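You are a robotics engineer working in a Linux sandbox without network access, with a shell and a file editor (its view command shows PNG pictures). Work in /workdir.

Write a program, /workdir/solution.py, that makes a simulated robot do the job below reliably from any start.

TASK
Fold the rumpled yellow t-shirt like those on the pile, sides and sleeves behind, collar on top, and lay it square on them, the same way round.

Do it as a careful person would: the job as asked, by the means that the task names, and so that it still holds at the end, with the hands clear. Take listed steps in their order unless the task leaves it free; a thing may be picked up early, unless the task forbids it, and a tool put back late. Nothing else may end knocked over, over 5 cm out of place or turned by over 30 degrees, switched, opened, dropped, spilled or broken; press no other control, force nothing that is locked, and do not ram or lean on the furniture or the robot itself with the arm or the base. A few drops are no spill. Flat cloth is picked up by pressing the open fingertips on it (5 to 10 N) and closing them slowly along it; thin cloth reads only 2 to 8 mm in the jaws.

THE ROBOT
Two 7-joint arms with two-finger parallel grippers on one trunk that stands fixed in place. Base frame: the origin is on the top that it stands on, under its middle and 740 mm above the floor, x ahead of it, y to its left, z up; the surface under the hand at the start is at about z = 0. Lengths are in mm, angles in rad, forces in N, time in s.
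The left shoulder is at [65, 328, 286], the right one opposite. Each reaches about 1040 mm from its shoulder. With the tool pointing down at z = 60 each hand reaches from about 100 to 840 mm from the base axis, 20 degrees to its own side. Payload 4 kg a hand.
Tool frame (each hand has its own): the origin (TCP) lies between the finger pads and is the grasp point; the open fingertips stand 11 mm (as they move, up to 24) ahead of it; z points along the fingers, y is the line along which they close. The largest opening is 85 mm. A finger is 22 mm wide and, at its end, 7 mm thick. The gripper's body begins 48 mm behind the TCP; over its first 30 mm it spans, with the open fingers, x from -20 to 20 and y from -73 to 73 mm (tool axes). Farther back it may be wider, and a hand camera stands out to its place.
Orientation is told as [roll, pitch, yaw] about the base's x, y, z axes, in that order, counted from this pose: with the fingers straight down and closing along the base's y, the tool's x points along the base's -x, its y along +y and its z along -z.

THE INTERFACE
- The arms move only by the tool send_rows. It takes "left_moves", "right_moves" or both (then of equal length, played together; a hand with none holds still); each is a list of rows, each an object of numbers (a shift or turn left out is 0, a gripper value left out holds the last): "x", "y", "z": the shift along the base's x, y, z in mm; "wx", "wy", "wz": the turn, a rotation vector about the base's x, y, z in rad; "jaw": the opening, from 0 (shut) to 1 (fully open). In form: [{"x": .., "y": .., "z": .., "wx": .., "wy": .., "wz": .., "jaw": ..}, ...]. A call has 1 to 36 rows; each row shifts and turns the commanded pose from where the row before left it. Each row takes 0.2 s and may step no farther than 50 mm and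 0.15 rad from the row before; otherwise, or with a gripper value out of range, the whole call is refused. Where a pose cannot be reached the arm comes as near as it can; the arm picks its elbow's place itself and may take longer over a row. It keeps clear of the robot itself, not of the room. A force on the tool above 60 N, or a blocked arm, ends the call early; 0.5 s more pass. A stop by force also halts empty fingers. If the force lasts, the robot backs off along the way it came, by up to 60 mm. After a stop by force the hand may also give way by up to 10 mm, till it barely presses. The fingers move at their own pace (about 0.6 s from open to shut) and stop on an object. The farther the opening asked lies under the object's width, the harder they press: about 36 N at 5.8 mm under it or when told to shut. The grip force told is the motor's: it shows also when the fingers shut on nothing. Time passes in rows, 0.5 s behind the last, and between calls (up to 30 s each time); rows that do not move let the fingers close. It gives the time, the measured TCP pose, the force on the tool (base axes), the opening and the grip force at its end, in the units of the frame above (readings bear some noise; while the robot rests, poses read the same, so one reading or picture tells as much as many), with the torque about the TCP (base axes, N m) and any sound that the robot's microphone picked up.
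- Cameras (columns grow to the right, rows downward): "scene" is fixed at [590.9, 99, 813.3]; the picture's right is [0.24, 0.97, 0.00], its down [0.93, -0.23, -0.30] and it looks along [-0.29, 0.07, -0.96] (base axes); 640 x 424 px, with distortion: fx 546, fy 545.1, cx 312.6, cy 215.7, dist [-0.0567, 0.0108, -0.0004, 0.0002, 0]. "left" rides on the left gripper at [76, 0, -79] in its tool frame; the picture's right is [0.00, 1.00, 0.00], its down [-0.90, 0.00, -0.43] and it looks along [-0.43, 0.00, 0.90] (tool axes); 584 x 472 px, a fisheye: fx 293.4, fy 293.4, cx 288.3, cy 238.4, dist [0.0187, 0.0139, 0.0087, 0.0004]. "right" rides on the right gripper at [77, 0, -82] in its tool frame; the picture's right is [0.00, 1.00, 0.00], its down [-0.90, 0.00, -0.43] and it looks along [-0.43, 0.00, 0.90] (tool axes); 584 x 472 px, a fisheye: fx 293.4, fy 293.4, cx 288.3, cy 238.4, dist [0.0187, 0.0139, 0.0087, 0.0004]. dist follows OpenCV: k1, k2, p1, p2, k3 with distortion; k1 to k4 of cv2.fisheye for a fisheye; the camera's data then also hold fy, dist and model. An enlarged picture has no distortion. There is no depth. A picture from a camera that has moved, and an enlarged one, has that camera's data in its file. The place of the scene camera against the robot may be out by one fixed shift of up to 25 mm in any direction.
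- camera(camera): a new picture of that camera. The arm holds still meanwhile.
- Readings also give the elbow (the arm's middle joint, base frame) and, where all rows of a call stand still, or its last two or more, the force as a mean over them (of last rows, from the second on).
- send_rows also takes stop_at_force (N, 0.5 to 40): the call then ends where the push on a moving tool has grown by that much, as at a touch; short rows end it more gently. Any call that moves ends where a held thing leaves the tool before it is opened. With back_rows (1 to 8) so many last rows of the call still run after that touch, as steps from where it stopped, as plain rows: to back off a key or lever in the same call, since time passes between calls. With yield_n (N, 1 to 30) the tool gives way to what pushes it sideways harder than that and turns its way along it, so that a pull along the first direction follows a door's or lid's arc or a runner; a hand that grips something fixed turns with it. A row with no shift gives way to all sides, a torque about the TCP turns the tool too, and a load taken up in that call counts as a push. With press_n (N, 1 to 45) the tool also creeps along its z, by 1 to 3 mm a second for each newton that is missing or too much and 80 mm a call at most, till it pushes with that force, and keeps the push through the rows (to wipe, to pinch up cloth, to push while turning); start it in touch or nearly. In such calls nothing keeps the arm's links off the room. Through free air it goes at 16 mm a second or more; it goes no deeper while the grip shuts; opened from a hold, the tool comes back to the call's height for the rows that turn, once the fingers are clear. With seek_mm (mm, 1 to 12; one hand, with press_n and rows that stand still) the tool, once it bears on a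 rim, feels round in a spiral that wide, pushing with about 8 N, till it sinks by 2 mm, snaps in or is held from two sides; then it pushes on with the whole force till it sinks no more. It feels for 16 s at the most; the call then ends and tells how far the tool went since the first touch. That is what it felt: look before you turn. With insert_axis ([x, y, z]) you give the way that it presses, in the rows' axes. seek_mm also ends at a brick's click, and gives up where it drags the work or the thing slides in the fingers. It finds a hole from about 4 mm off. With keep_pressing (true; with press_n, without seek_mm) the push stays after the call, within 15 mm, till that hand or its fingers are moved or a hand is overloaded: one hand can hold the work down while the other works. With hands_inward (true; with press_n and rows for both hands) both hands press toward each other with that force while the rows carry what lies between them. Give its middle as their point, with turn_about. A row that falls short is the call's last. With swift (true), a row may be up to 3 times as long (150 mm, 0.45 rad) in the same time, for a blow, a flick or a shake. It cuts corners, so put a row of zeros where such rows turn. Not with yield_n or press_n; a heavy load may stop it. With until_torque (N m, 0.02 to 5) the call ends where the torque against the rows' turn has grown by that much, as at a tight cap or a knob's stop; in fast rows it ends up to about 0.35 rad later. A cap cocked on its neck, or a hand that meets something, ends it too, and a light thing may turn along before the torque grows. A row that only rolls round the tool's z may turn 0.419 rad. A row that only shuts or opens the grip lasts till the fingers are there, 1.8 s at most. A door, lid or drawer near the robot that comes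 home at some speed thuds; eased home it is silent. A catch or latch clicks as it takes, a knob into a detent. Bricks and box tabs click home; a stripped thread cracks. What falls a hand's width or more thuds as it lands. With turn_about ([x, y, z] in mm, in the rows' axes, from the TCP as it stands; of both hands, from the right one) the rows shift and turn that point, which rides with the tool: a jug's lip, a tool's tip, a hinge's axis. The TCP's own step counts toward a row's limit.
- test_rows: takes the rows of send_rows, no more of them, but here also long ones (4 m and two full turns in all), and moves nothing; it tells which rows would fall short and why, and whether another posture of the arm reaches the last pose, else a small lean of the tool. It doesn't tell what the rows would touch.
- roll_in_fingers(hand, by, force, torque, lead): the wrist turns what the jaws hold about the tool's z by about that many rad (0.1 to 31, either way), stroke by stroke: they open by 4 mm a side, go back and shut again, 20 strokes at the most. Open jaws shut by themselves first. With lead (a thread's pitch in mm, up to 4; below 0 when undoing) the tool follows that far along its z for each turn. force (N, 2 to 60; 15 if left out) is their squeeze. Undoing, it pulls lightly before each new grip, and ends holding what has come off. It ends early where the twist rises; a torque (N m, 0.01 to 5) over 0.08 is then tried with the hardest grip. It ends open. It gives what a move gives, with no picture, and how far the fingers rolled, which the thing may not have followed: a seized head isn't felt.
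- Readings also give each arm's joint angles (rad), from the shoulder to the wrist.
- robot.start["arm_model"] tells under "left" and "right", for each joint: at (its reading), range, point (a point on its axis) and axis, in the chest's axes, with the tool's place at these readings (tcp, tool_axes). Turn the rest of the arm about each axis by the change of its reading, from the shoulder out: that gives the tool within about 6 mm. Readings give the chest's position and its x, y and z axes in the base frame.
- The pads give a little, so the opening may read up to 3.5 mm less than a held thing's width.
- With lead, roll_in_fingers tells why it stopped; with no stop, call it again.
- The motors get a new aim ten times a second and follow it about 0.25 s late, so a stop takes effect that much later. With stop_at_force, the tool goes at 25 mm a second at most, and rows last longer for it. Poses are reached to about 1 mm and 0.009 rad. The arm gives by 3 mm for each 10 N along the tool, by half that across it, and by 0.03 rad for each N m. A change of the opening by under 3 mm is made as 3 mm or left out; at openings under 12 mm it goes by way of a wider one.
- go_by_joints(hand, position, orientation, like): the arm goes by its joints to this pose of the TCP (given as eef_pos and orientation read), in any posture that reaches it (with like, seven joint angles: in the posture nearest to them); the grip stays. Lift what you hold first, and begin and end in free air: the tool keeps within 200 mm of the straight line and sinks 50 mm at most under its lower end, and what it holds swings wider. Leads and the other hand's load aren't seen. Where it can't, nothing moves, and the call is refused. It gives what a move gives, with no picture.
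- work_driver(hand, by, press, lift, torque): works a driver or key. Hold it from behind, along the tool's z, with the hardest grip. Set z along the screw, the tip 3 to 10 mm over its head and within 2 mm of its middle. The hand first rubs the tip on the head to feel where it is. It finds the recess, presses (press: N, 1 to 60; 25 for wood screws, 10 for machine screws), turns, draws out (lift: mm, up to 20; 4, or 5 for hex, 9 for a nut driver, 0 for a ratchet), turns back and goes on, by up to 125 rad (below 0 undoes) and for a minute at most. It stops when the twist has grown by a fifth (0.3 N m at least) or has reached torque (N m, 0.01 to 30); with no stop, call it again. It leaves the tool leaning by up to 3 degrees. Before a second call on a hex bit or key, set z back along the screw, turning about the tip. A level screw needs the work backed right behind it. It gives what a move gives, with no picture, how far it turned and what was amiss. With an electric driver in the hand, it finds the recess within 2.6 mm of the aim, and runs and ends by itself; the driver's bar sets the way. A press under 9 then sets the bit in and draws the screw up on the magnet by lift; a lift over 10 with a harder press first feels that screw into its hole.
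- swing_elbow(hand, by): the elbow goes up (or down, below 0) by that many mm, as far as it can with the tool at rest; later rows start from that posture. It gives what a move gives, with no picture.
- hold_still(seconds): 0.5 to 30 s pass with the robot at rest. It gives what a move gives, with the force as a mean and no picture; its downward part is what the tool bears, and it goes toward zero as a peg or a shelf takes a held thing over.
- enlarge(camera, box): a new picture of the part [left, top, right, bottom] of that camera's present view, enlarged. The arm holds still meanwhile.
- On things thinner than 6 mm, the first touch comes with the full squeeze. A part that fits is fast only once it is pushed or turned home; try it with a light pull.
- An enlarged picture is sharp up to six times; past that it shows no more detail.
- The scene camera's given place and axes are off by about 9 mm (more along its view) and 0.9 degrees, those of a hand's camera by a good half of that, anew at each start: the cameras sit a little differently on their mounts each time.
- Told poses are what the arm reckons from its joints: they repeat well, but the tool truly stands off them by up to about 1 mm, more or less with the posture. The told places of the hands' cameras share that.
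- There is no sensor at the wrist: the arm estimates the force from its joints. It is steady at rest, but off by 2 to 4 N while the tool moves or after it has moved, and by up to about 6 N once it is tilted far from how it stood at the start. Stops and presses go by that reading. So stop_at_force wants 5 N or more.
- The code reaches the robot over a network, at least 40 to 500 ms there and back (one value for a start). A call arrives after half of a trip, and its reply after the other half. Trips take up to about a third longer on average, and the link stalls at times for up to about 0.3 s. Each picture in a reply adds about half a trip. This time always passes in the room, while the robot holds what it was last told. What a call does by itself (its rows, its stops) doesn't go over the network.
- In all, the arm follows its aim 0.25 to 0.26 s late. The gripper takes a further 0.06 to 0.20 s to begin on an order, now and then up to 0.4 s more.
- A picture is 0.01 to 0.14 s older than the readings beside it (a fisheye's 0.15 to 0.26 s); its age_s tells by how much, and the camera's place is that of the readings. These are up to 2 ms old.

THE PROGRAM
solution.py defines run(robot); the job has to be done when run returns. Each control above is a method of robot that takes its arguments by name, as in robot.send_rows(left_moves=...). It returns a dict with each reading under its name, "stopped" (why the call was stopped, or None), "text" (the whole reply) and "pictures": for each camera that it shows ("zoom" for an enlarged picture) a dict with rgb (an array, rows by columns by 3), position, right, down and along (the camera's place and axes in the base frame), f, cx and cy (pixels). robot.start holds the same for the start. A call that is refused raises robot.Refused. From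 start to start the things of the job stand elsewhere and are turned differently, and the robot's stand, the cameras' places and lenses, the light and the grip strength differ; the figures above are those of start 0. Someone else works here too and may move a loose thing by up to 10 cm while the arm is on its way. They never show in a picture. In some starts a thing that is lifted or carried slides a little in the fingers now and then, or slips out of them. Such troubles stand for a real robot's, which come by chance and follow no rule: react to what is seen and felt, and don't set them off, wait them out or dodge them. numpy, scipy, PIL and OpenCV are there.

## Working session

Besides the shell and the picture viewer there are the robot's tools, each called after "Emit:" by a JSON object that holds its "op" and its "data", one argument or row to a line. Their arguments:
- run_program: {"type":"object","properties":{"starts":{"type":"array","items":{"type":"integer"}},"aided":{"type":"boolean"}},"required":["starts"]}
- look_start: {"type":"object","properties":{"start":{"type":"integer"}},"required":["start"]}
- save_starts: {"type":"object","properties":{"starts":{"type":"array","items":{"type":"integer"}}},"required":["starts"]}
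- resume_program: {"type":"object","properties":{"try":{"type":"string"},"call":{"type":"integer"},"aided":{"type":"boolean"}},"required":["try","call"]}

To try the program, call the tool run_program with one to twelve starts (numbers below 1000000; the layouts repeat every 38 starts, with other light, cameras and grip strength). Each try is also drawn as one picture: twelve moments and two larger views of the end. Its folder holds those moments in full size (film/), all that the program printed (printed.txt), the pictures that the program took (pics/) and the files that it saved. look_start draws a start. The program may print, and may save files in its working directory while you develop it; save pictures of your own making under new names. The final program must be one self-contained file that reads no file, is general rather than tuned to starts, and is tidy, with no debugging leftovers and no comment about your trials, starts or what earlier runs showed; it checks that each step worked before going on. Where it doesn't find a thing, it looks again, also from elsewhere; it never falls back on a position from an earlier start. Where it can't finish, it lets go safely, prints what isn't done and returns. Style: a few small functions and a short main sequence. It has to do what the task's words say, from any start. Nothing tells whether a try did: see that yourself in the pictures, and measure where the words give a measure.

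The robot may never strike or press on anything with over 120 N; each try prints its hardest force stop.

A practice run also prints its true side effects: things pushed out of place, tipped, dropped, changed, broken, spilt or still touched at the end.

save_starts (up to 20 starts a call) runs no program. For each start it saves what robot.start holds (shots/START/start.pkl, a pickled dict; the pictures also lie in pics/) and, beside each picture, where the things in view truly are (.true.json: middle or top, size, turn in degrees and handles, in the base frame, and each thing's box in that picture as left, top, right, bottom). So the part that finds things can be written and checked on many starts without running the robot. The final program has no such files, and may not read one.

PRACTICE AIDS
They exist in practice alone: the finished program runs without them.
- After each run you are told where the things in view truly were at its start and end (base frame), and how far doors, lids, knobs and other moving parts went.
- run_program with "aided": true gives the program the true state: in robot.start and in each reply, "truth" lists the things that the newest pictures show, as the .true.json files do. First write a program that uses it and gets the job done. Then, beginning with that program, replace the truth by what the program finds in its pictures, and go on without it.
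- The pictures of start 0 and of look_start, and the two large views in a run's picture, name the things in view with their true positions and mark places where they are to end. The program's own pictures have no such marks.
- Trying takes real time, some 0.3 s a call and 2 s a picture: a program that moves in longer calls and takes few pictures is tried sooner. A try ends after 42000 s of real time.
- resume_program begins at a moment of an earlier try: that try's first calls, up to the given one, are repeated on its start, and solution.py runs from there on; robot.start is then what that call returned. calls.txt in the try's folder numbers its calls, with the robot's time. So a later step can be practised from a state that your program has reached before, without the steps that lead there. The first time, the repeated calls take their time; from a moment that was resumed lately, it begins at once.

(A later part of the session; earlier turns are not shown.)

View /workdir/tmp/v.png

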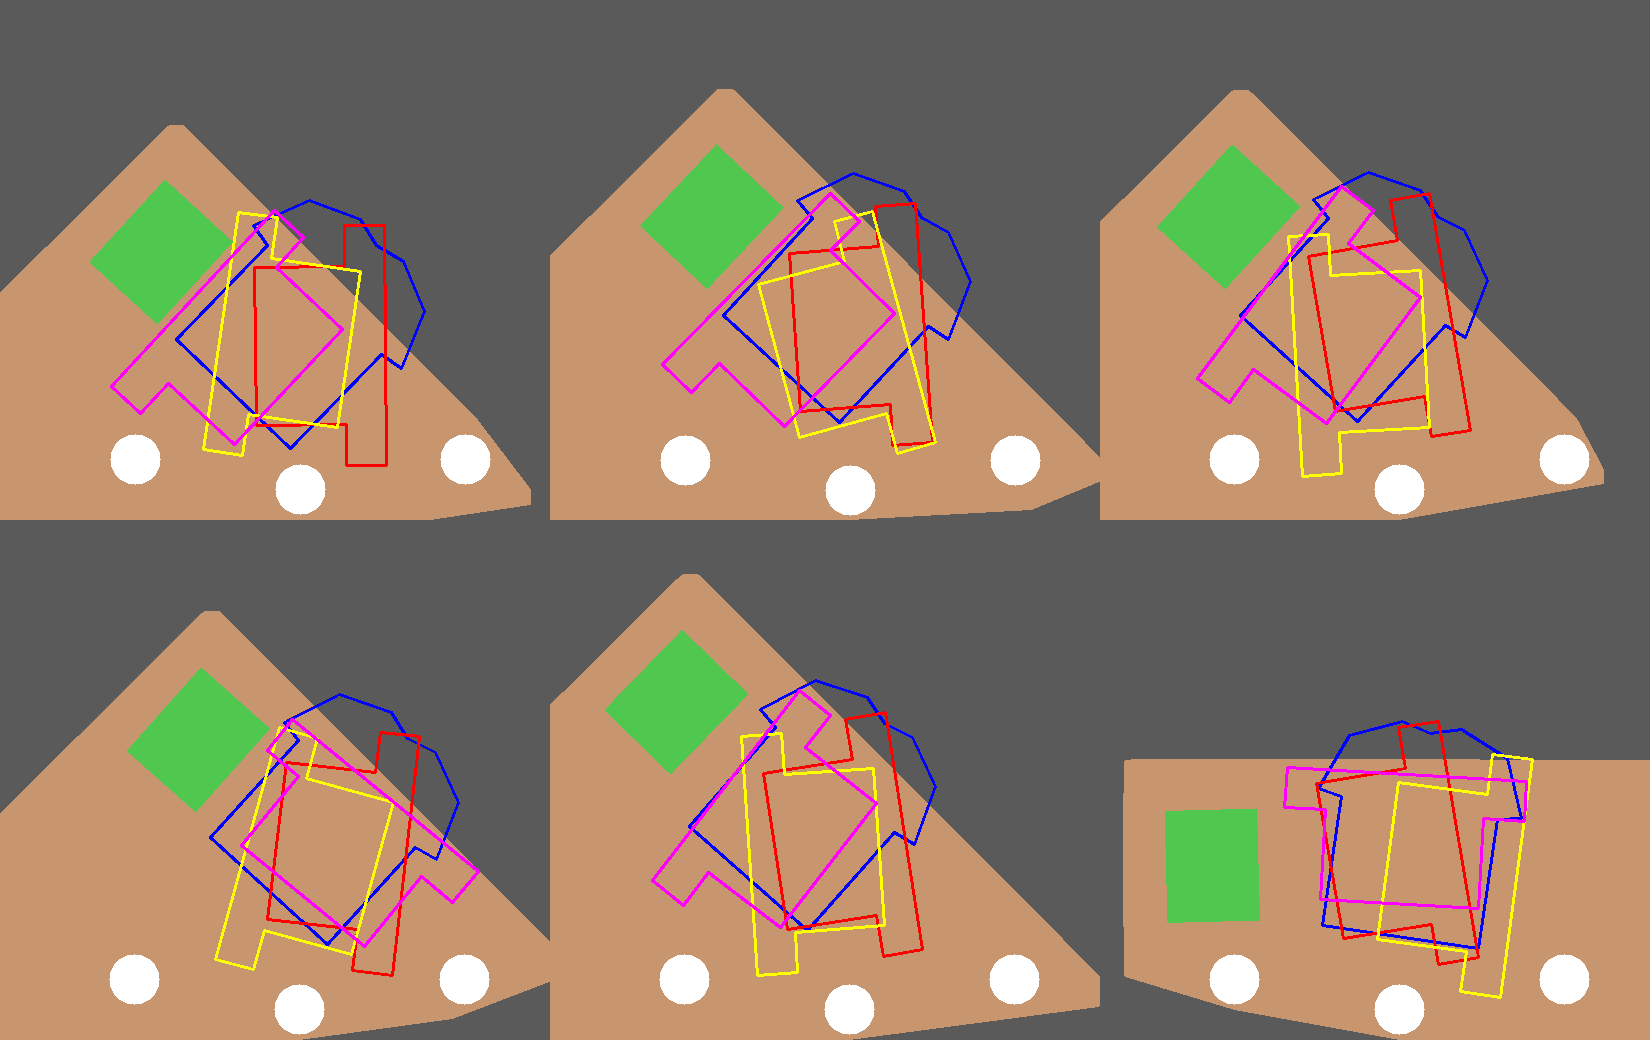

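```bash
cd /workdir/dev; wc -l *.py; cat p1_vision.py
```

```text
     4 callno.py
    24 e10.py
    24 e11.py
    26 e2.py
    38 e3.py
   143 e4.py
   160 e5.py
    42 e6.py
   160 e7.py
   247 e8.py
   123 e9.py
     4 ed.py
    74 lib0.py
    11 mk.py
    14 mont.py
    54 p0_debug.py
   165 p1_vision.py
   315 p2_motion.py
   152 p3_look.py
   113 p4_plan.py
   395 p5_steps.py
    11 rs.py
  2299 total
"""Fold the rumpled yellow t-shirt like those on the pile and lay it on them."""
from contextlib import suppress
from itertools import combinations

import cv2
import numpy as np
from scipy import ndimage
from scipy.optimize import least_squares
from scipy.spatial.transform import Rotation

HANDS = ('left', 'right')
CELL, ORIGIN, SHAPE = 2.0, np.array([-260.0, -800.0]), (740, 800)
GRID = ORIGIN + CELL * np.moveaxis(np.indices(SHAPE), 0, -1)
UNSEEN, OTHER, WOOD, YELLOW, PILE = range(5)
AXES, LEVER = ('right', 'down', 'along'), 700


def unit(v):
    return v / (np.linalg.norm(v, axis=-1, keepdims=True) + 1e-9)


def heading(v):
    return np.arctan2(v[..., 1], v[..., 0])


def toward(angle):
    return np.stack([np.cos(angle), np.sin(angle)], -1)


def left_of(v):
    return np.stack([-v[..., 1], v[..., 0]], -1)


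def length(v):
    return np.linalg.norm(v, axis=-1)


def wrap(angle):
    return (angle + np.pi) % (2 * np.pi) - np.pi


def turned(v, angle):
    return v * np.cos(angle)[..., None] + left_of(v) * np.sin(angle)[..., None]


def excess(amount, scale):
    """A cost that is 0 up to a limit and 1 where the limit is passed by scale."""
    return (np.maximum(amount, 0) / scale) ** 2


# ---------------------------------------------------------------- pictures

def project(pic, points):
    """Pixel places of points in the base frame; negative where a point can't be seen."""
    d = points - pic['position']
    x, y, z = d @ pic['right'], d @ pic['down'], d @ pic['along']
    off_axis = np.arctan2(np.hypot(x, y), z)
    scale = off_axis * np.polyval([*pic['dist'][::-1], 1], off_axis ** 2) / (np.hypot(x, y) + 1e-9)
    seen = off_axis < 1.3
    u, v = pic['f'] * x * scale + pic['cx'], pic['fy'] * y * scale + pic['cy']
    return np.where(seen, u, -99).astype('f4'), np.where(seen, v, -99).astype('f4')


def from_above(pic, image, z, blend=cv2.INTER_NEAREST):
    """An image that goes with the picture, as a map of the level plane at height z."""
    return cv2.remap(image, *project(pic, np.dstack([GRID, np.full(SHAPE, z)])), blend)


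def corrected(pic, error):
    """The picture with its camera shifted (mm) and turned (mm at LEVER's end) along and about its own axes."""
    axes = np.array([pic[name] for name in AXES])
    shift, turn = error.reshape(2, 3) @ axes
    axes = Rotation.from_rotvec(turn / LEVER).apply(axes)
    return {**pic, 'position': pic['position'] + shift, **dict(zip(AXES, axes))}


def drift(pic, spot):
    """How a spot on the table's map moves with the errors of both cameras."""
    axes, ray = np.array([pic[name] for name in AXES]), np.r_[spot, 0] - pic['position']
    moves = np.vstack([axes, np.cross(axes, ray) / LEVER])
    return np.kron([pic['hand'] == h for h in HANDS], (moves - ray * moves[:, 2:] / ray[2]).T[:2])


def grain(pic):
    """A map of the table's grain, and where it lies bare all round."""
    view = np.log(from_above(pic, pic['rgb'].mean(-1, 'f4'), 0, cv2.INTER_LINEAR) + 10)
    bare = ndimage.minimum_filter(from_above(pic, pic['labels'], 0) == WOOD, 65, mode='constant')
    return cv2.GaussianBlur(view, (0, 0), 0.8) - cv2.GaussianBlur(view, (0, 0), 6), bare


def camera_errors(pics):
    """How each hand's camera sits off its told place, found by making the pictures agree on the table's grain."""
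    effects, gaps = [np.eye(12)], [np.zeros(12)]
    for (a, grain_a, bare_a), (b, grain_b, bare_b) in combinations([(pic, *grain(pic)) for pic in pics], 2):
        for cell in 30.0 * np.argwhere((bare_a & bare_b)[::30, ::30]):
            match = cv2.matchTemplate(cv2.getRectSubPix(grain_a, (91, 91), cell[::-1]),
                                      cv2.getRectSubPix(grain_b, (51, 51), cell[::-1]), cv2.TM_CCOEFF_NORMED)
            if match.max() > 0.5:
                gaps.append(CELL * (np.array(np.unravel_index(match.argmax(), match.shape)) - 20))
                effects.append(drift(b, ORIGIN + CELL * cell) - drift(a, ORIGIN + CELL * cell))
    effects, gaps = np.vstack(effects), np.hstack(gaps)
    errors = least_squares(lambda errors: effects @ errors - gaps, np.zeros(12), loss='soft_l1').x
    log('calib', len(gaps) // 2, errors, np.percentile(abs(effects @ errors - gaps), [50, 90]))  #D
    return dict(zip(HANDS, errors.reshape(2, 6)))


def hsv_of(pic):
    return cv2.split(cv2.cvtColor(cv2.GaussianBlur(pic['rgb'].astype('f4') / 255, (0, 0), 0.7), cv2.COLOR_RGB2HSV))


def label(pic):
    """Sort the pixels by colour. Colours count from the table's, which takes out a colour cast."""
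    hue, sat, val = hsv_of(pic)
    tint, level = hue + 25 * sat, sat + 0.6 * val
    woody = (hue > 15) & (tint < 52) & (sat > 0.2) & (sat < 0.56) & (level > 0.7)
    if woody.sum() < 500:
        return np.full(hue.shape, UNSEEN, 'u1')
    wood_hue, wood_sat, wood_val, wood_tint, wood_level = (np.median(a[woody]) for a in (hue, sat, val, tint, level))
    labels = np.full(hue.shape, OTHER, 'u1')
    labels[(abs(tint - wood_tint) < 11) & (level > wood_level - 0.19) & (sat < wood_sat + 0.2)] = WOOD
    labels[(hue > 85) & (hue < 250) & (sat > np.interp(val, [0.6, 0.9], [0.2, 0.12])) & (val > 0.2)] = PILE
    vivid = sat > np.interp(val, [0.15, 0.6, 0.85, 0.96], [0.55, 0.33, 0.22, 0.08])
    pale = (val > 1.03 * wood_val) & (hue > wood_hue + 12) & (hue < 100) & (sat > 0.05) & (sat < 0.3) & (hue + 200 * sat < 125)
    labels[(tint > wood_tint + 9.5) & (hue > wood_hue + 4) & (hue < 72) & vivid | pale | (val > 0.97) & (sat < 0.12)] = YELLOW
    rows, columns = np.indices(hue.shape)
    down, aside = (rows - pic['cy']) / pic['f'], abs(columns - pic['cx']) / pic['f']
    gripper = down > np.where(abs(aside - 0.38) < 0.14, 0.17, 0.3)
    labels[gripper | (np.hypot(down, aside) > 1)] = UNSEEN
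    return labels


def blob(mask):
    """The largest patch of a map, with its holes filled."""
    mask = cv2.morphologyEx(mask.astype('u1'), cv2.MORPH_OPEN, np.ones((3, 3), 'u1'))
    count, parts, stats, _ = cv2.connectedComponentsWithStats(mask)
    if count < 2:
        return mask > 0
    return ndimage.binary_fill_holes(parts == 1 + np.argmax(stats[1:, cv2.CC_STAT_AREA]))


def area(mask):
    return mask.sum() * CELL ** 2


def outline(mask):
    """The rim of a patch as points 2 mm apart, counter-clockwise."""
    rim = max(cv2.findContours(mask.astype('u1'), cv2.RETR_EXTERNAL, cv2.CHAIN_APPROX_NONE)[0], key=len)
    rim = ndimage.gaussian_filter1d(ORIGIN + CELL * rim[:, 0, ::-1], 1.0, axis=0, mode='wrap')
    if np.sum(left_of(rim) * np.roll(rim, -1, 0)) < 0:
        rim = rim[::-1]
    rim = np.vstack([rim, rim[:1]])
    run = np.r_[0, np.cumsum(length(np.diff(rim, axis=0)))]
    at = np.arange(0, run[-1], 2.0)
    return np.column_stack([np.interp(at, run, rim[:, i]) for i in (0, 1)])


def bends(rim, span=12):
    """For each point of a rim, how far it turns there (convex above 0) and the outward direction."""
    before, after = unit(rim - np.roll(rim, span, 0)), unit(np.roll(rim, -span, 0) - rim)
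    return wrap(heading(after) - heading(before)), -left_of(unit(before + after))


def corners(rim, least=0.6):
    turn, _ = bends(rim)
    return np.flatnonzero((turn == ndimage.maximum_filter1d(turn, 21, mode='wrap')) & (turn > least))
```

```bash
cd /workdir/dev; cat p2_motion.py; cat p0_debug.py; cat mk.py
```

```text
# ---------------------------------------------------------------- the arms

TIP = 24
LEAST_SPAN = 262
MOST_ROLL = 2.8


class Trouble(Exception):
    """A step went wrong; the shirt has to be looked at afresh."""


class Missed(Trouble):
    """A pinch got no cloth, so the shirt lies much as it did."""


class OutOfReach(Exception):
    """The job can't be finished, however often it is begun again."""


def pose(xy, z, yaw=0.0, lean=(0.0, 0.0), jaw=0.0):
    """An aim for a hand's fingertips, or an array of them. lean is the fingers' level direction, as long as their tilt."""
    xy, lean = np.asarray(xy, float), np.asarray(lean, float)
    return np.stack(np.broadcast_arrays(xy[..., 0], xy[..., 1], z, yaw, lean[..., 0], lean[..., 1], jaw), -1)


def turn_of(aim):
    tilt = np.stack([aim[..., 5], -aim[..., 4], 0 * aim[..., 3]], -1)
    return Rotation.from_rotvec(tilt) * Rotation.from_rotvec(aim[..., 3:4] * [0, 0, 1])


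def raised(level, angle):
    """The direction that rises by an angle from a level one."""
    return np.concatenate([unit(level) * np.cos(angle)[..., None], np.sin(angle)[..., None]], -1)


def pointing(aim):
    return raised(aim[..., 4:6], length(aim[..., 4:6]) - np.pi / 2)


def between(a, b, shares):
    return a[..., None, :] + (b - a)[..., None, :] * np.array(shares)[:, None]


class Arm:
    """The build of one arm: what it reaches and where its links then are, with the elbow up."""

    def __init__(self, start, hand):
        model = start['arm_model'][hand]
        joints = np.array(model['point'])
        self.shoulder = np.r_[joints[0, :2], joints[1, 2]] + start['chest position']
        self.foot, self.side = self.shoulder[:2], np.sign(self.shoulder[1])
        self.upper, self.fore, self.hand = length(np.diff([*joints[1::2], model['tcp']], axis=0)) + [0, 0, TIP]

    def elbow_and_wrist(self, aims):
        wrist = aims[..., :3] - self.hand * pointing(aims)
        out = wrist - self.shoulder
        span = length(out)
        kink = np.arccos(np.clip((span ** 2 + self.upper ** 2 - self.fore ** 2) / (2 * span * self.upper), -1, 1))
        return self.shoulder + self.upper * raised(out[..., :2], np.arcsin(out[..., 2] / span) + kink), wrist

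    def shortfall(self, aims):
        """By about how many mm each aim lies beyond what shoulder, elbow and wrist allow."""
        elbow, wrist = self.elbow_and_wrist(aims)
        span = length(wrist - self.shoulder)
        bend = np.arccos(np.clip(np.sum(unit(wrist - elbow) * pointing(aims), -1), -1, 1))
        return np.maximum.reduce([span - (self.upper + self.fore - 17), LEAST_SPAN - span, 300 * (bend - 1.8)])

    def within_reach(self, aims):
        """The aims, each leant from or toward the shoulder as little as reaching it takes."""
        flat = aims.reshape(-1, 7).copy()
        cramped = length(self.elbow_and_wrist(flat)[1] - self.shoulder) < LEAST_SPAN
        step = pose([0, 0], 0, lean=unit(flat[:, :2] - self.foot) * np.where(cramped, -0.015, 0.025)[:, None])
        short = self.shortfall(flat)
        leaning = np.flatnonzero(short > 0)
        while len(leaning):
            less = self.shortfall(flat[leaning] + step[leaning])
            gain = less < short[leaning] - 0.3
            leaning, less = leaning[gain], less[gain]
            flat[leaning] += step[leaning]
            short[leaning] = less
            leaning = leaning[less > 0]
        return flat.reshape(aims.shape)

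    def yaw_range(self, aims):
        """The middle of the yaws that the wrist allows, and their reach to either side; a bent elbow adds to it."""
        out = self.elbow_and_wrist(aims)[1] - self.shoulder
        swing = np.interp(length(out), [560, 690, 720], [0.75, 0.4, 0.33])
        return heading(out) + np.pi - self.side * swing / 2, MOST_ROLL + swing / 2

    def spine(self, aims):
        """Points along the arm, from the fingers back."""
        elbow, wrist = self.elbow_and_wrist(aims)
        return np.concatenate([between(aims[..., :3], wrist, [0.2, 0.5, 0.75, 1]),
                               between(wrist, elbow, [0.25, 0.5, 0.75, 1]),
                               between(elbow, self.shoulder, [0.25, 0.5, 0.75])], -2)


class Arms:
    """Both arms: their readings, moves through lists of aims, and their cameras."""

    def __init__(self, robot):
        self.robot, self.now = robot, robot.start
        self.arm = {h: Arm(robot.start, h) for h in HANDS}
        self.posts = np.array([robot.start['chest position'][:2], *(a.foot for a in self.arm.values())])
        self.jaw = dict.fromkeys(HANDS, 1.0)
        self.camera_error = {h: np.zeros(6) for h in HANDS}
        self.pile = None

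    def turn(self, hand):
        return Rotation.from_euler('xyz', self.now[hand + '_orientation'])

    def at(self, hand, shift=(0, 0, 0), jaw=None):
        """The hand's present pose as an aim, with the given changes."""
        fingers = self.turn(hand).apply([0, 0, -1])
        place = self.now[hand + '_eef_pos'] + TIP * fingers + shift
        aim = pose(place[:2], place[2], 0, unit(fingers[:2]) * np.arccos(min(-fingers[2], 1)),
                   self.jaw[hand] if jaw is None else jaw)
        forearm = self.arm[hand].elbow_and_wrist(aim)[1] - shift - self.now[hand + '_elbow']
        about = heading(forearm) + np.pi - self.arm[hand].side * self.now[hand + '_joint angles'][6]
        aim[3] = about + wrap((turn_of(aim).inv() * self.turn(hand)).as_rotvec()[2] - about)
        return aim

    def span(self):
        return length(self.at('left')[:2] - self.at('right')[:2])

    def holds(self, hand):
        return self.jaw[hand] == 0 and self.now[hand + '_gripper_width'] > 1.0

    def rows(self, legs, step):
        """Rows that take the hands through the legs, each a dict with an aim for every hand that moves."""
        last = {h: self.at(h) for h in legs[0]}
        sent, rows = dict(last), {h: [] for h in last}
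        for leg in legs:
            fine = np.array([[sent[h], *self.arm[h].within_reach(np.linspace(last[h], leg[h], 41)[1:])] for h in leg])
            change = np.diff(fine, axis=1)
            effort = np.maximum(length(change[..., :3]) / step, (abs(change[..., 3]) + length(change[..., 4:6])) / 0.145)
            done = np.r_[0, np.cumsum(effort.max(0) + 1e-6)]
            marks = np.linspace(0, done[-1], int(done[-1]) + 2)
            for h, path in zip(leg, fine):
                path = np.column_stack([np.interp(marks, done, column) for column in path.T])
                steps = np.hstack([np.diff(path[:, :3] - TIP * pointing(path), axis=0),
                                   (turn_of(path[1:]) * turn_of(path[:-1]).inv()).as_rotvec()])
                rows[h] += [dict(zip(('x', 'y', 'z', 'wx', 'wy', 'wz', 'jaw'), map(float, [*s, leg[h][6]]))) for s in steps]
                sent[h], last[h] = path[-1], leg[h]
        return rows

    def move(self, *legs, step=46, **options):
        """Go through the legs; tells whether the hands got to the end."""
        rows = self.rows(legs, step)
        for h, aim in legs[-1].items():
            self.jaw[h] = aim[6]
        for first in range(0, len(rows[next(iter(rows))]), 36):
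            self.now = self.robot.send_rows(**{h + '_moves': r[first:first + 36] for h, r in rows.items()}, **options)
            self.note(len(rows[next(iter(rows))][first:first + 36]))  #D
            if self.now['stopped'] or 'out of reach' in self.now['text']:
                return False
        return True

    def note(self, n=0):  #D
        import inspect; r = self.now  #D
        extra = [l[:230] for l in r['text'].split('\n') if not l.startswith(('left_', 'right_', 'chest', 'time', 'left joints', 'right joints'))]  #D
        log(f"  {inspect.stack()[2].function}[{n}] t={r['time']} r={_time.time() - _T0:.0f}", *[f"{h[0]}:{np.round(r[h + '_eef_pos']).astype(int).tolist()} F{np.round(r[h + '_wrist_force']).astype(int).tolist()} w{r[h + '_gripper_width']} q{r[h + '_joint angles'][2]:.1f},{r[h + '_joint angles'][6]:.1f}" for h in HANDS], *extra)  #D

    def rest_aim(self, hand):
        return pose(self.arm[hand].foot * [1, 1.15] + [330, 0], 376, np.pi, jaw=1)

    def drawn_back(self, hand, aim):
        """An aim part of the way toward rest, with the wrist wound no farther."""
        back = aim + np.array([0.4, 0.4, 0.4, 0, 0.4, 0.4, 0]) * (self.rest_aim(hand) - aim)
        before, after = self.arm[hand].yaw_range(np.array([aim, back]))[0]
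        roll = max(abs(aim[3] - before), 2)
        back[3] = np.clip(back[3], after - roll, after + roll)
        return back

    def travel(self, aims):
        """Take the hands to their aims, or to rest; they draw apart on the way, to turn clear of each other."""
        aims = {h: aims.get(h, self.rest_aim(h)) for h in HANDS}
        legs = [{h: self.drawn_back(h, aim) for h, aim in end.items()} for end in ({h: self.at(h) for h in HANDS}, aims)]
        return self.move(*legs, aims, aims, aims) or self.move(aims, aims, aims)

    def unwind(self):
        """Bring both arms into a posture with the elbow up and the last joint free to turn either way."""
        for hand in HANDS:
            with suppress(self.robot.Refused):
                self.now = self.robot.go_by_joints(hand=hand, position=(self.rest_aim(hand)[:3] + [0, 0, TIP]).tolist(),
                                                   orientation=[0, 0, np.pi], like=[0, 0.3, 0, 1.4, 0, 1.4, 0])

    def straighten(self):
        """Unwind the arms where an elbow has drifted to the side."""
        if max(abs(self.now[h + '_joint angles'][2]) for h in HANDS) > CFG.get('drift', 0.5):
            self.travel({})
            self.unwind()

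    def picture(self, hand):
        """A labelled picture from the hand's camera, with the robot's own links blanked out."""
        reply = self.robot.camera(camera=hand)
        self.seen = reply  #D
        pic = corrected(reply['pictures'][hand], self.camera_error[hand])
        pic.update(hand=hand, labels=label(pic))
        links = [[[*self.posts[0], 0], [*self.posts[0], 600]]]
        for h, arm in self.arm.items():
            joints = [[*arm.foot, 0], arm.shoulder, self.now[h + '_elbow'], arm.elbow_and_wrist(self.at(h))[1]]
            links += zip(joints, joints[1:] + [self.at(h)[:3]] * (h != hand))
        points = np.vstack([np.linspace(a, b, 12) for a, b in links])
        for u, v, far in zip(*project(pic, points), length(points - pic['position'])):
            if u != -99:
                cv2.circle(pic['labels'], (int(u), int(v)), int(pic['f'] * 62 / far), UNSEEN, -1)
        return pic


# ---------------------------------------------------------------- choosing how to move

PINCH_HEIGHT = 5


def best_yaws(arm, path, other):
    """The yaws along a path and their cost, with the hand the way round that suits its wrist and the other hand."""
    free, most = arm.yaw_range(path)
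    off = path[..., 3] - free
    middle = (off.max(-1, keepdims=True) + off.min(-1, keepdims=True)) / 2
    rolls = np.array([off - middle + wrap(middle + flip) for flip in (0, np.pi)])
    over = rolls - np.clip(rolls, -most, most)
    twist = np.where(abs(over[..., :1]) > abs(over[..., -1:]), over[..., :1], over[..., -1:])
    yaws = free + np.clip(rolls - twist, -most, most)
    cost = excess(abs(twist[..., 0]), 0.5) + excess(abs(over).max(-1), 0.6) + excess(abs(rolls).max(-1) - 1.4, 2)
    if other is not None:
        gap = (other - path)[..., :2]
        camera = yaws + np.pi - heading(gap)
        cost += excess(100 * np.cos(camera) + 50 * abs(np.sin(camera)) - length(gap) / 2, 8).max(-1)
    return np.where((cost[0] < cost[1])[..., None], *yaws), cost.min(0)


def fitted(arms, wishes):
    """The hands' paths as the arms can follow them, and how awkward that is; under about 3 is easy."""
    paths = {h: arms.arm[h].within_reach(wish) for h, wish in wishes.items()}
    spines = {h: arms.arm[h].spine(path) for h, path in paths.items()}
    cost = 0
    for hand, path in paths.items():
        path[..., 3], yaw_cost = best_yaws(arms.arm[hand], path, next((p for h, p in paths.items() if h != hand), None))
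        forced = length(path[..., 4:6] - wishes[hand][..., 4:6])
        cost += yaw_cost + excess(forced[..., 0], 0.25) + excess(forced[..., -1], 0.6) + excess(forced.max(-1), 1.0)
        cost += excess(arms.arm[hand].shortfall(path).max(-1), 4) + excess(70 - path[..., 0].min(-1), 20)
        to_posts = length(spines[hand][..., None, :2] - arms.posts)
        cost += excess(125 - to_posts[..., 0].min((-1, -2)), 15) + excess(140 - to_posts[..., :3, 1:].min((-1, -2, -3)), 15)
        if arms.pile:
            way = between(path[..., :-1, :3], path[..., 1:, :3], [0, 0.5, 1])
            cost += excess(np.minimum(50 - arms.pile.distance(way[..., :2]), arms.pile.top + 3 - way[..., 2]).max((-1, -2)), 4)
    if len(paths) == 2:
        gaps = length(spines['left'][..., :, None, :] - spines['right'][..., None, :, :]).min(-1)
        apart = length(paths['left'][..., :2] - paths['right'][..., :2])[..., None]
        for wanted, scale in ((175, 14), (260, 90)):
            cost += excess((np.clip(apart - 5, 125, wanted) - gaps).max((-1, -2)), scale)
    return paths, cost


def ways(arms, track):
    """Both ways to share a track's grips out among the hands. A track holds aims by station and by grip."""
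    return [fitted(arms, {h: track[..., i, :] for i, h in enumerate(hands[:track.shape[-2]])})
            for hands in (HANDS, HANDS[::-1])]


def awkward(arms, track):
    return np.minimum(*(cost for _, cost in ways(arms, track)))


def easiest(arms, track):
    return min(ways(arms, track), key=lambda way: way[1])[0]


def placed(track, place):
    """A track given in a frame of its own, in the base frame. A place is x, y and a heading, or an array of them."""
    place = place[..., None, None, :]
    return pose(turned(track[..., :2], place[..., 2]) + place[..., :2], track[..., 2], track[..., 3] + place[..., 2],
                turned(track[..., 4:6], place[..., 2]))


def ahead(place, distance, turn=0.0):
    """The place that lies that far along a place's x, turned by an angle."""
    return np.concatenate([place[..., :2] + toward(place[..., 2]) * distance, place[..., 2:] + turn], -1)


def folding(grips, ends, outs, land, stations=7):
    """A track that takes each grip, pinched along its outward direction, over in an arch to its end."""
    way = ends - grips
    t = np.linspace(0, 1, stations)[:, None]
    z = PINCH_HEIGHT + (land - PINCH_HEIGHT) * t + 0.375 * length(way) * np.sin(np.pi * t)
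    return pose(grips + way * (1 - np.cos(np.pi * t[..., None])) / 2, z, heading(outs) + np.pi / 2,
                -CFG.get('fold_lean', 0.4) * t[..., None] * unit(way))


def carrying(grips, outs, start, end, lay):
    """A track that lifts cloth by grips fixed in a frame, takes the frame from start to end and lays the cloth down
    behind it. lay tells for the last stations how far short of the end they are, their height and their backward lean."""
    start, end = np.broadcast_arrays(start, end)
    end = np.concatenate([end[..., :2], start[..., 2:] + wrap(end[..., 2:] - start[..., 2:])], -1)
    back, z, lean = np.transpose(lay)
    z, lean = np.r_[PINCH_HEIGHT, [z[0] + 15] * 3, z], np.r_[np.array([0, 0, 1 / 3, 2 / 3]) * lean[0], lean]
    places = np.stack([ahead(end, -distance) for distance in back], -2)
    places = np.concatenate([between(start, places[..., 0, :], [0, 0, 1 / 3, 2 / 3]), places], -2)
    held = pose(grips, z[:, None], heading(outs) + np.pi / 2, lean[:, None, None] * [-1, 0])
    return placed(held[:, None], places)[..., 0, :, :]


def shirt_lay(hang, run, lean, spare=0):
    """The stations that lay down cloth of a hanging length, or longer by spare, while the hands go on by run."""
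    return [[run + 30 + spare, hang + 6 + spare, 0], [run - 10, hang - 39, 0.2 * lean], [run / 2, hang - run / 2 - 9, 0.6 * lean],
            [30, hang - run + 21, lean], [0, 8, lean]]


def packet_lay(hang, floor):
    lean, bow, drag = CFG.get('lean', 0.6), CFG.get('bow', 28), CFG.get('drag', 2)
    return [[hang + drag + 22, floor + hang + 30, lean], [hang + drag, floor + hang - 2, lean],
            [0.6 * hang, floor + 0.6 * hang + bow, lean], [28, floor + 20 + bow, lean], [0, floor + CFG.get('high', 24), lean]]
import time as _time  #D
_T0 = _time.time(); _N = [0]; _E = [0]; CFG = {}  #D
def log(*a):  #D
    with open('log.txt', 'a') as f: print(*[np.round(x, 2).tolist() if isinstance(x, (np.ndarray, float)) else x for x in a], file=f)  #D
def show(name, pic, mask=None, marks=(), z=4):  #D
    im = from_above(pic, pic['rgb'], z, cv2.INTER_LINEAR)[..., ::-1].copy()  #D
    if mask is not None: cv2.drawContours(im, cv2.findContours(mask.astype('u1'), cv2.RETR_EXTERNAL, cv2.CHAIN_APPROX_NONE)[0], -1, (255, 0, 0), 1)  #D
    for m in marks: cv2.circle(im, tuple(int(v) for v in ((np.array(m)[:2] - ORIGIN) / CELL)[::-1]), 3, (0, 0, 255), -1)  #D
    c = np.argwhere(mask).mean(0).astype(int) if mask is not None and mask.any() else np.array([330, 400])  #D
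    im = np.pad(im, ((160, 160), (160, 160), (0, 0)))[c[0]:c[0] + 320, c[1]:c[1] + 320][::-1, ::-1]  #D
    _N[0] += 1; cv2.imwrite(f'd{_N[0]:02d}_{name}.png', im)  #D
def truth(tag, r):  #D
    for t in r.get('truth', []):  #D
        log('   TRUE', tag, *[f'{k}={v}' for k, v in t.items() if k not in ('box', 'tilt')])  #D
def show_bench(b, pics):  #D
    im = np.zeros((*SHAPE, 3), 'u1')  #D
    for p in pics[::-1]:  #D
        ok = from_above(p, p['labels'], 0) > 0; im[ok] = from_above(p, p['rgb'], 0, cv2.INTER_LINEAR)[ok][..., ::-1]  #D
    im[abs(b.room_map) < 3] = (0, 0, 255); im[abs(b.pile.distance(GRID)) < 2] = (255, 0, 255)  #D
    h = np.array([[0, 158], [262, 158], [270, 205], [385, 160], [428, 60], [412, 0.]]); h = turned(np.vstack([h, (h * [1, -1])[::-1]]), b.site[2]) + b.site[:2]  #D
    cv2.polylines(im, [((h - ORIGIN) / CELL)[:, ::-1].astype('i4')], True, (255, 0, 0), 2)  #D
    _N[0] += 1; cv2.imwrite(f'd{_N[0]:02d}_bench.png', im[60:700, 80:720][::-1, ::-1])  #D
def end_pictures(arms, pile):  #D
    pic = arms.picture('left'); u, v = project(pic, np.r_[pile.middle, pile.top][None]); r = pic['f'] * 170 / length(pic['position'] - np.r_[pile.middle, 50])  #D
    box = [int(max(0, u[0] - r)), int(max(0, v[0] - r)), int(min(583, u[0] + r)), int(min(471, v[0] + r))]  #D
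    _E[0] += 1; cv2.imwrite(f'z_end{_E[0]}.png', arms.robot.enlarge(camera='left', box=box)['pictures']['zoom']['rgb'][..., ::-1])  #D
    out = unit(pile.middle - arms.arm['right'].foot); side = left_of(pile.up); side = side * np.sign(side @ out); d = unit(side + 0.4 * out)  #D
    if arms.travel({'right': pose(pile.middle - 240 * d, 70, heading(d) + np.pi, 1.1 * d, 1)}):  #D
        pic = arms.picture('right'); u, v = project(pic, np.r_[pile.middle, pile.top][None]); r = pic['f'] * 160 / length(pic['position'] - np.r_[pile.middle, 50])  #D
        box = [int(max(0, u[0] - r)), int(max(0, v[0] - r * 0.55)), int(min(583, u[0] + r)), int(min(471, v[0] + r * 0.55))]  #D
        cv2.imwrite(f'z_side{_E[0]}.png', arms.robot.enlarge(camera='right', box=box)['pictures']['zoom']['rgb'][..., ::-1])  #D
    arms.travel({})  #D
VARIANTS = [{}]  #D
def configure(robot):  #D
    CFG.update(VARIANTS[variant(robot) % len(VARIANTS)]); log('cfg', CFG)  #D
def resumed(robot):  #D
    R = CFG['resume']; robot.start.update(R['start']); arms = Arms(robot)  #D
    for h in HANDS: arms.camera_error[h] = np.array(R[h])  #D
    b = Bench.__new__(Bench); b.arms = arms; b.room_map = np.full(SHAPE, 500.); b.pile = arms.pile = p = Pile.__new__(Pile)  #D
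    p.middle = np.array(R['pile'][:2]); p.width, p.long, p.top = R['pile'][2:5]; p.up = toward(np.radians(R['pile'][5])); b.check_pile = lambda s: 0  #D
    s = Shirt.__new__(Shirt); s.arms = arms; s.place = np.array(R['half']) / [1, 1, 57.3]; s.see(s.point([320, 0]), 10); s.place = ahead(s.place, s.ends(0)[0])  #D
    stack(b, s)  #D
    with suppress(Trouble): inspect(b, s)  #D
def probe(arms, tag, paths):  #D
    a, b = (arms.at(h)[:3] for h in paths); f = frame_between(np.array([a[:2], b[:2]])); r = arms.robot.camera(camera='scene'); _N[0] += 1  #D
    cv2.imwrite(f'p{_N[0]:02d}_{tag}.png', r['pictures']['scene']['rgb'][..., ::-1]); T = [t for t in r.get('truth', []) if 'yellow' in t['name']]  #D
    if CFG['probe'] > 1: [cv2.imwrite(f'q{_N[0]:02d}_{tag}_{h}.png', arms.robot.camera(camera=h)['pictures'][h]['rgb'][..., ::-1]) for h in HANDS]  #D
    if not T: T = [t for t in arms.robot.camera(camera='left').get('truth', []) if 'yellow' in t['name']]  #D
    for t in T: log('probe', tag, 'hands z', a[2], b[2], *[[*turned(np.array(p[:2]) - f[:2], -f[2]).round().astype(int).tolist(), int(p[2])] for p in [*t['own_corners'], t['neck'], t['centre']]])  #D
def probed(bench, paths, stroke):  #D
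    arms = bench.arms; probe(arms, 'pinched', paths)  #D
    for tag, i, j in (('lifted', 0, 2), ('over', 1, 5), ('touch', 4, 6), ('mid', 5, 7), ('down', 6, 9)):  #D
        follow(arms, {h: p[i:j] for h, p in paths.items()}, 30); probe(arms, tag, paths)  #D
    let_go(arms, paths, stroke); probe(arms, 'free', paths)  #D
import sys,pickle
# mk.py "{start: cfg, ...}"  -> solution.py with a debug lookup of settings by start
cfg=eval(sys.argv[1]) if len(sys.argv)>1 else {}
keys={}
for s,c in cfg.items():
    d=pickle.load(open(f'/workdir/shots/{s}/start.pkl','rb'))
    keys[round(float(d['pictures']['scene']['position'][0]*7+d['pictures']['scene']['position'][1]))]=c
assert len(keys)==len(cfg)
src=''.join(open('/workdir/dev/'+f).read() for f in ('p1_vision.py','p0_debug.py','p2_motion.py','p3_look.py','p4_plan.py','p5_steps.py'))
src+=f"\n\ndef configure(robot):\n    p=robot.start['pictures']['scene']['position']\n    CFG.update({keys}.get(round(float(p[0]*7+p[1])),{{}})); log('cfg', CFG)\n"
open('/workdir/solution.py','w').write(src)
```

```bash
cd /workdir/dev; cat p3_look.py
```

```text
# ---------------------------------------------------------------- looking

LOOK_HEIGHT = 450
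SURVEY = np.array([[400.0, 0], [700, 0], [480, 330], [480, -330]])


def look(arms, spot):
    """A picture from each hand, with both pointing at the table beside a spot."""
    spot = np.maximum(spot * max(1, 400 / length(spot)), [250, -330])
    forward = unit(sum(unit(spot - arm.foot) for arm in arms.arm.values()))
    tilt = np.arange(0, 0.9, 0.02)
    views = {}
    for hand, side in zip(HANDS, (130, -130)):
        target = spot + side * left_of(forward)
        out = unit(target - arms.arm[hand].foot)
        aims = pose(target - LOOK_HEIGHT * np.sin(tilt)[:, None] * out, LOOK_HEIGHT * np.cos(tilt),
                    np.pi + heading(forward), tilt[:, None] * out, 1)
        views[hand] = aims[np.argmin(arms.arm[hand].shortfall(aims))]
    arms.straighten()
    arms.travel(views)
    return [arms.picture(h) for h in HANDS]


def patch(pics, kind, heights, within=True):
    """Where some picture shows that kind of thing at all of the heights, and none shows another kind."""
    maps = np.array([[from_above(p, p['labels'], z) for z in np.atleast_1d(heights)] for p in pics])
    wholes = np.array([[blob((m == kind) & within) for m in views] for views in maps])
    return blob(wholes.all(1).any(0) & ~np.any((maps >= WOOD) & ~wholes, (0, 1)))


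def find(arms, kind, spot, z, within=True):
    """Pictures from above the shirt or the pile and its patch; it is sought at the spot, then all over the table."""
    for spot in [spot, *SURVEY]:
        for _ in range(3):
            pics = look(arms, spot)
            mask = patch(pics, kind, z, within)
            if area(mask) < 4000:
                break
            if length(GRID[mask].mean(0) - spot) < 70:
                return pics, mask
            spot = GRID[mask].mean(0)
    raise Trouble('the shirt is not to be seen' if kind == YELLOW else 'the pile is not to be seen')


def look_turned(arms, hand, spot):
    """Two pictures down on to the table near a spot, with the hand turned far to either side."""
    foot = arms.arm[hand].foot
    eye = foot + unit(spot - foot) * np.clip(length(spot - foot), 330, 470)
    for yaw in heading(eye - foot) + np.pi + np.array([-1.5, 1.5]):
        arms.travel({hand: pose(eye + 76 * toward(yaw), 396, yaw, jaw=1)})
        yield arms.picture(hand)


def table_room(pics, posts):
    """A map of how far each point lies inside the table's edge."""
    maps = np.array([from_above(p, p['labels'], 0) for p in pics])
    top = np.sum(maps >= WOOD, 0) > np.sum(maps == OTHER, 0)
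    top = blob(cv2.morphologyEx(top.astype('u1'), cv2.MORPH_OPEN, np.ones((15, 15), 'u1')))
    cells = np.vstack([np.argwhere(top), (posts - [60, 0] - ORIGIN) / CELL])
    top = cv2.fillConvexPoly(np.zeros(SHAPE, 'u1'), cv2.convexHull(cells[:, ::-1].astype('i4')), 1)
    return CELL * (ndimage.distance_transform_edt(top) - ndimage.distance_transform_edt(1 - top))


class Pile:
    """The top shirt of the pile: its middle, size and height, and the direction in which its collar lies."""

    def __init__(self, arms, spot, table, z=30):
        pics, mask = find(arms, PILE, spot, z, table)
        tops = []
        for pic in pics:
            hue = hsv_of(pic)[0]
            usual = np.median(from_above(pic, hue, z)[mask])
            tops.append(((pic['labels'] == PILE) & (abs(hue - usual) < 35)).astype('u1'))
        heights = np.arange(20.0, 110, 4)
        pairs = [[(from_above(p, t, z) > 0) & table for p, t in zip(pics, tops)] for z in heights]
        best = np.argmax([(a & b).sum() / max((a | b).sum(), 1) for a, b in pairs])
        points = GRID[blob(pairs[best][0] & pairs[best][1])]
        if len(points) * CELL ** 2 < 15000:
            raise Trouble('the pile is not clearly to be seen')
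        middle, size, angle = cv2.minAreaRect(points.astype('f4'))
        axis = toward(np.radians(angle) + np.pi / 2 * (size[1] > size[0]))
        self.middle, self.width, self.long = np.array(middle), min(size) + 3 * CELL, max(size) + 4 * CELL
        along = (points - self.middle) @ axis
        self.up = axis * np.sign(np.sum(along < along.min() + 20) - np.sum(along > along.max() - 20))
        self.top = heights[best] + 8
        log('pile', self.middle, self.width, self.long, self.top, np.degrees(heading(self.up)))  #D

    def distance(self, points):
        d = points - self.middle
        return np.maximum(abs(d @ self.up) - self.long / 2, abs(d @ left_of(self.up)) - self.width / 2)


class Shirt:
    """The shirt as last seen, in a frame at the middle of its hem: x toward the collar, y across."""

    def __init__(self, arms):
        self.arms, self.place = arms, np.zeros(3)
        self.see(SURVEY[0])

    def see(self, spot=None, z=4):
        self.pics, self.mask = find(self.arms, YELLOW, self.middle if spot is None else spot, z)
        self.middle, self.outline = GRID[self.mask].mean(0), outline(self.mask)
        name = __import__('inspect').stack()[1].function.strip('_'); show(name, self.pics[0], self.mask, z=np.mean(z)); truth(name, {'truth': [t for t in self.arms.seen.get('truth', []) if 'yellow' in t['name']]})  #D

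    @property
    def rim(self):
        return turned(self.outline - self.place[:2], -self.place[2])

    def point(self, local):
        return self.place[:2] + turned(np.asarray(local, float), self.place[2])

    def edges(self, level):
        """The right and the left edge at that distance from the hem."""
        cut = self.rim[abs(self.rim[:, 0] - level) < 4, 1]
        return np.array([cut.min(), cut.max()]) if len(cut) else np.zeros(2)

    def ends(self, across):
        """How far along the cloth begins and ends at that distance from its middle line."""
        cut = self.rim[abs(self.rim[:, 1] - across) < 8, 0]
        return np.array([cut.min(), cut.max()]) if len(cut) else np.zeros(2)

    def find_hem(self, width, room, depth=100):
        """Set the frame at the squarest end of about that width on the table; tells how well it fills a rectangle."""
        points, best = GRID[self.mask], 0
        for up in toward(np.radians(np.arange(0, 360, 1.5))):
            along, across = self.outline @ up, self.outline @ left_of(up)
            end = across[along < along.min() + depth]
            origin = up * along.min() + left_of(up) * (end.min() + end.max()) / 2
            fill = np.sum(points @ up < along.min() + depth) * CELL ** 2 / (depth * np.ptp(end))
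            if abs(np.ptp(end) / width - 1) < 0.15 and room(origin) > 10 and fill > best:
                best, self.place = fill, np.r_[origin, heading(up)]
        log('hem', best, self.place * [1, 1, 57.3], self.edges(100), self.rim[:, 0].max())  #D
        return best

    def align(self, levels, middles):
        """Set the frame's x on a line through the given middles, and its origin on the hem."""
        slope, offset = np.polyfit(levels, middles, 1)
        self.place = np.r_[self.point([0, offset]), self.place[2] + np.arctan(slope)]
        self.place = ahead(self.place, self.rim[abs(self.rim[:, 1]) < 60, 0].min())

    def shows_print(self, z=4):
        """Whether the dark print on the chest, which marks the front, is to be seen."""
        local = turned(GRID - self.place[:2], -self.place[2])
        inside = ndimage.binary_erosion(ndimage.binary_closing(self.mask, iterations=12), iterations=2)
        inside &= (abs(local[..., 1]) < 70) & (abs(local[..., 0] - 270) < 90)
        pic = max(self.pics, key=lambda p: np.sum(from_above(p, p['labels'], z)[inside] == YELLOW))
        green = from_above(pic, pic['rgb'][..., 1].astype('f4'), z, cv2.INTER_LINEAR)
        dark = inside & (from_above(pic, pic['labels'], z) != YELLOW) & (green < 0.8 * np.median(green[self.mask]))
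        log('print', float(area(dark)))  #D
        return area(dark) > 500
```

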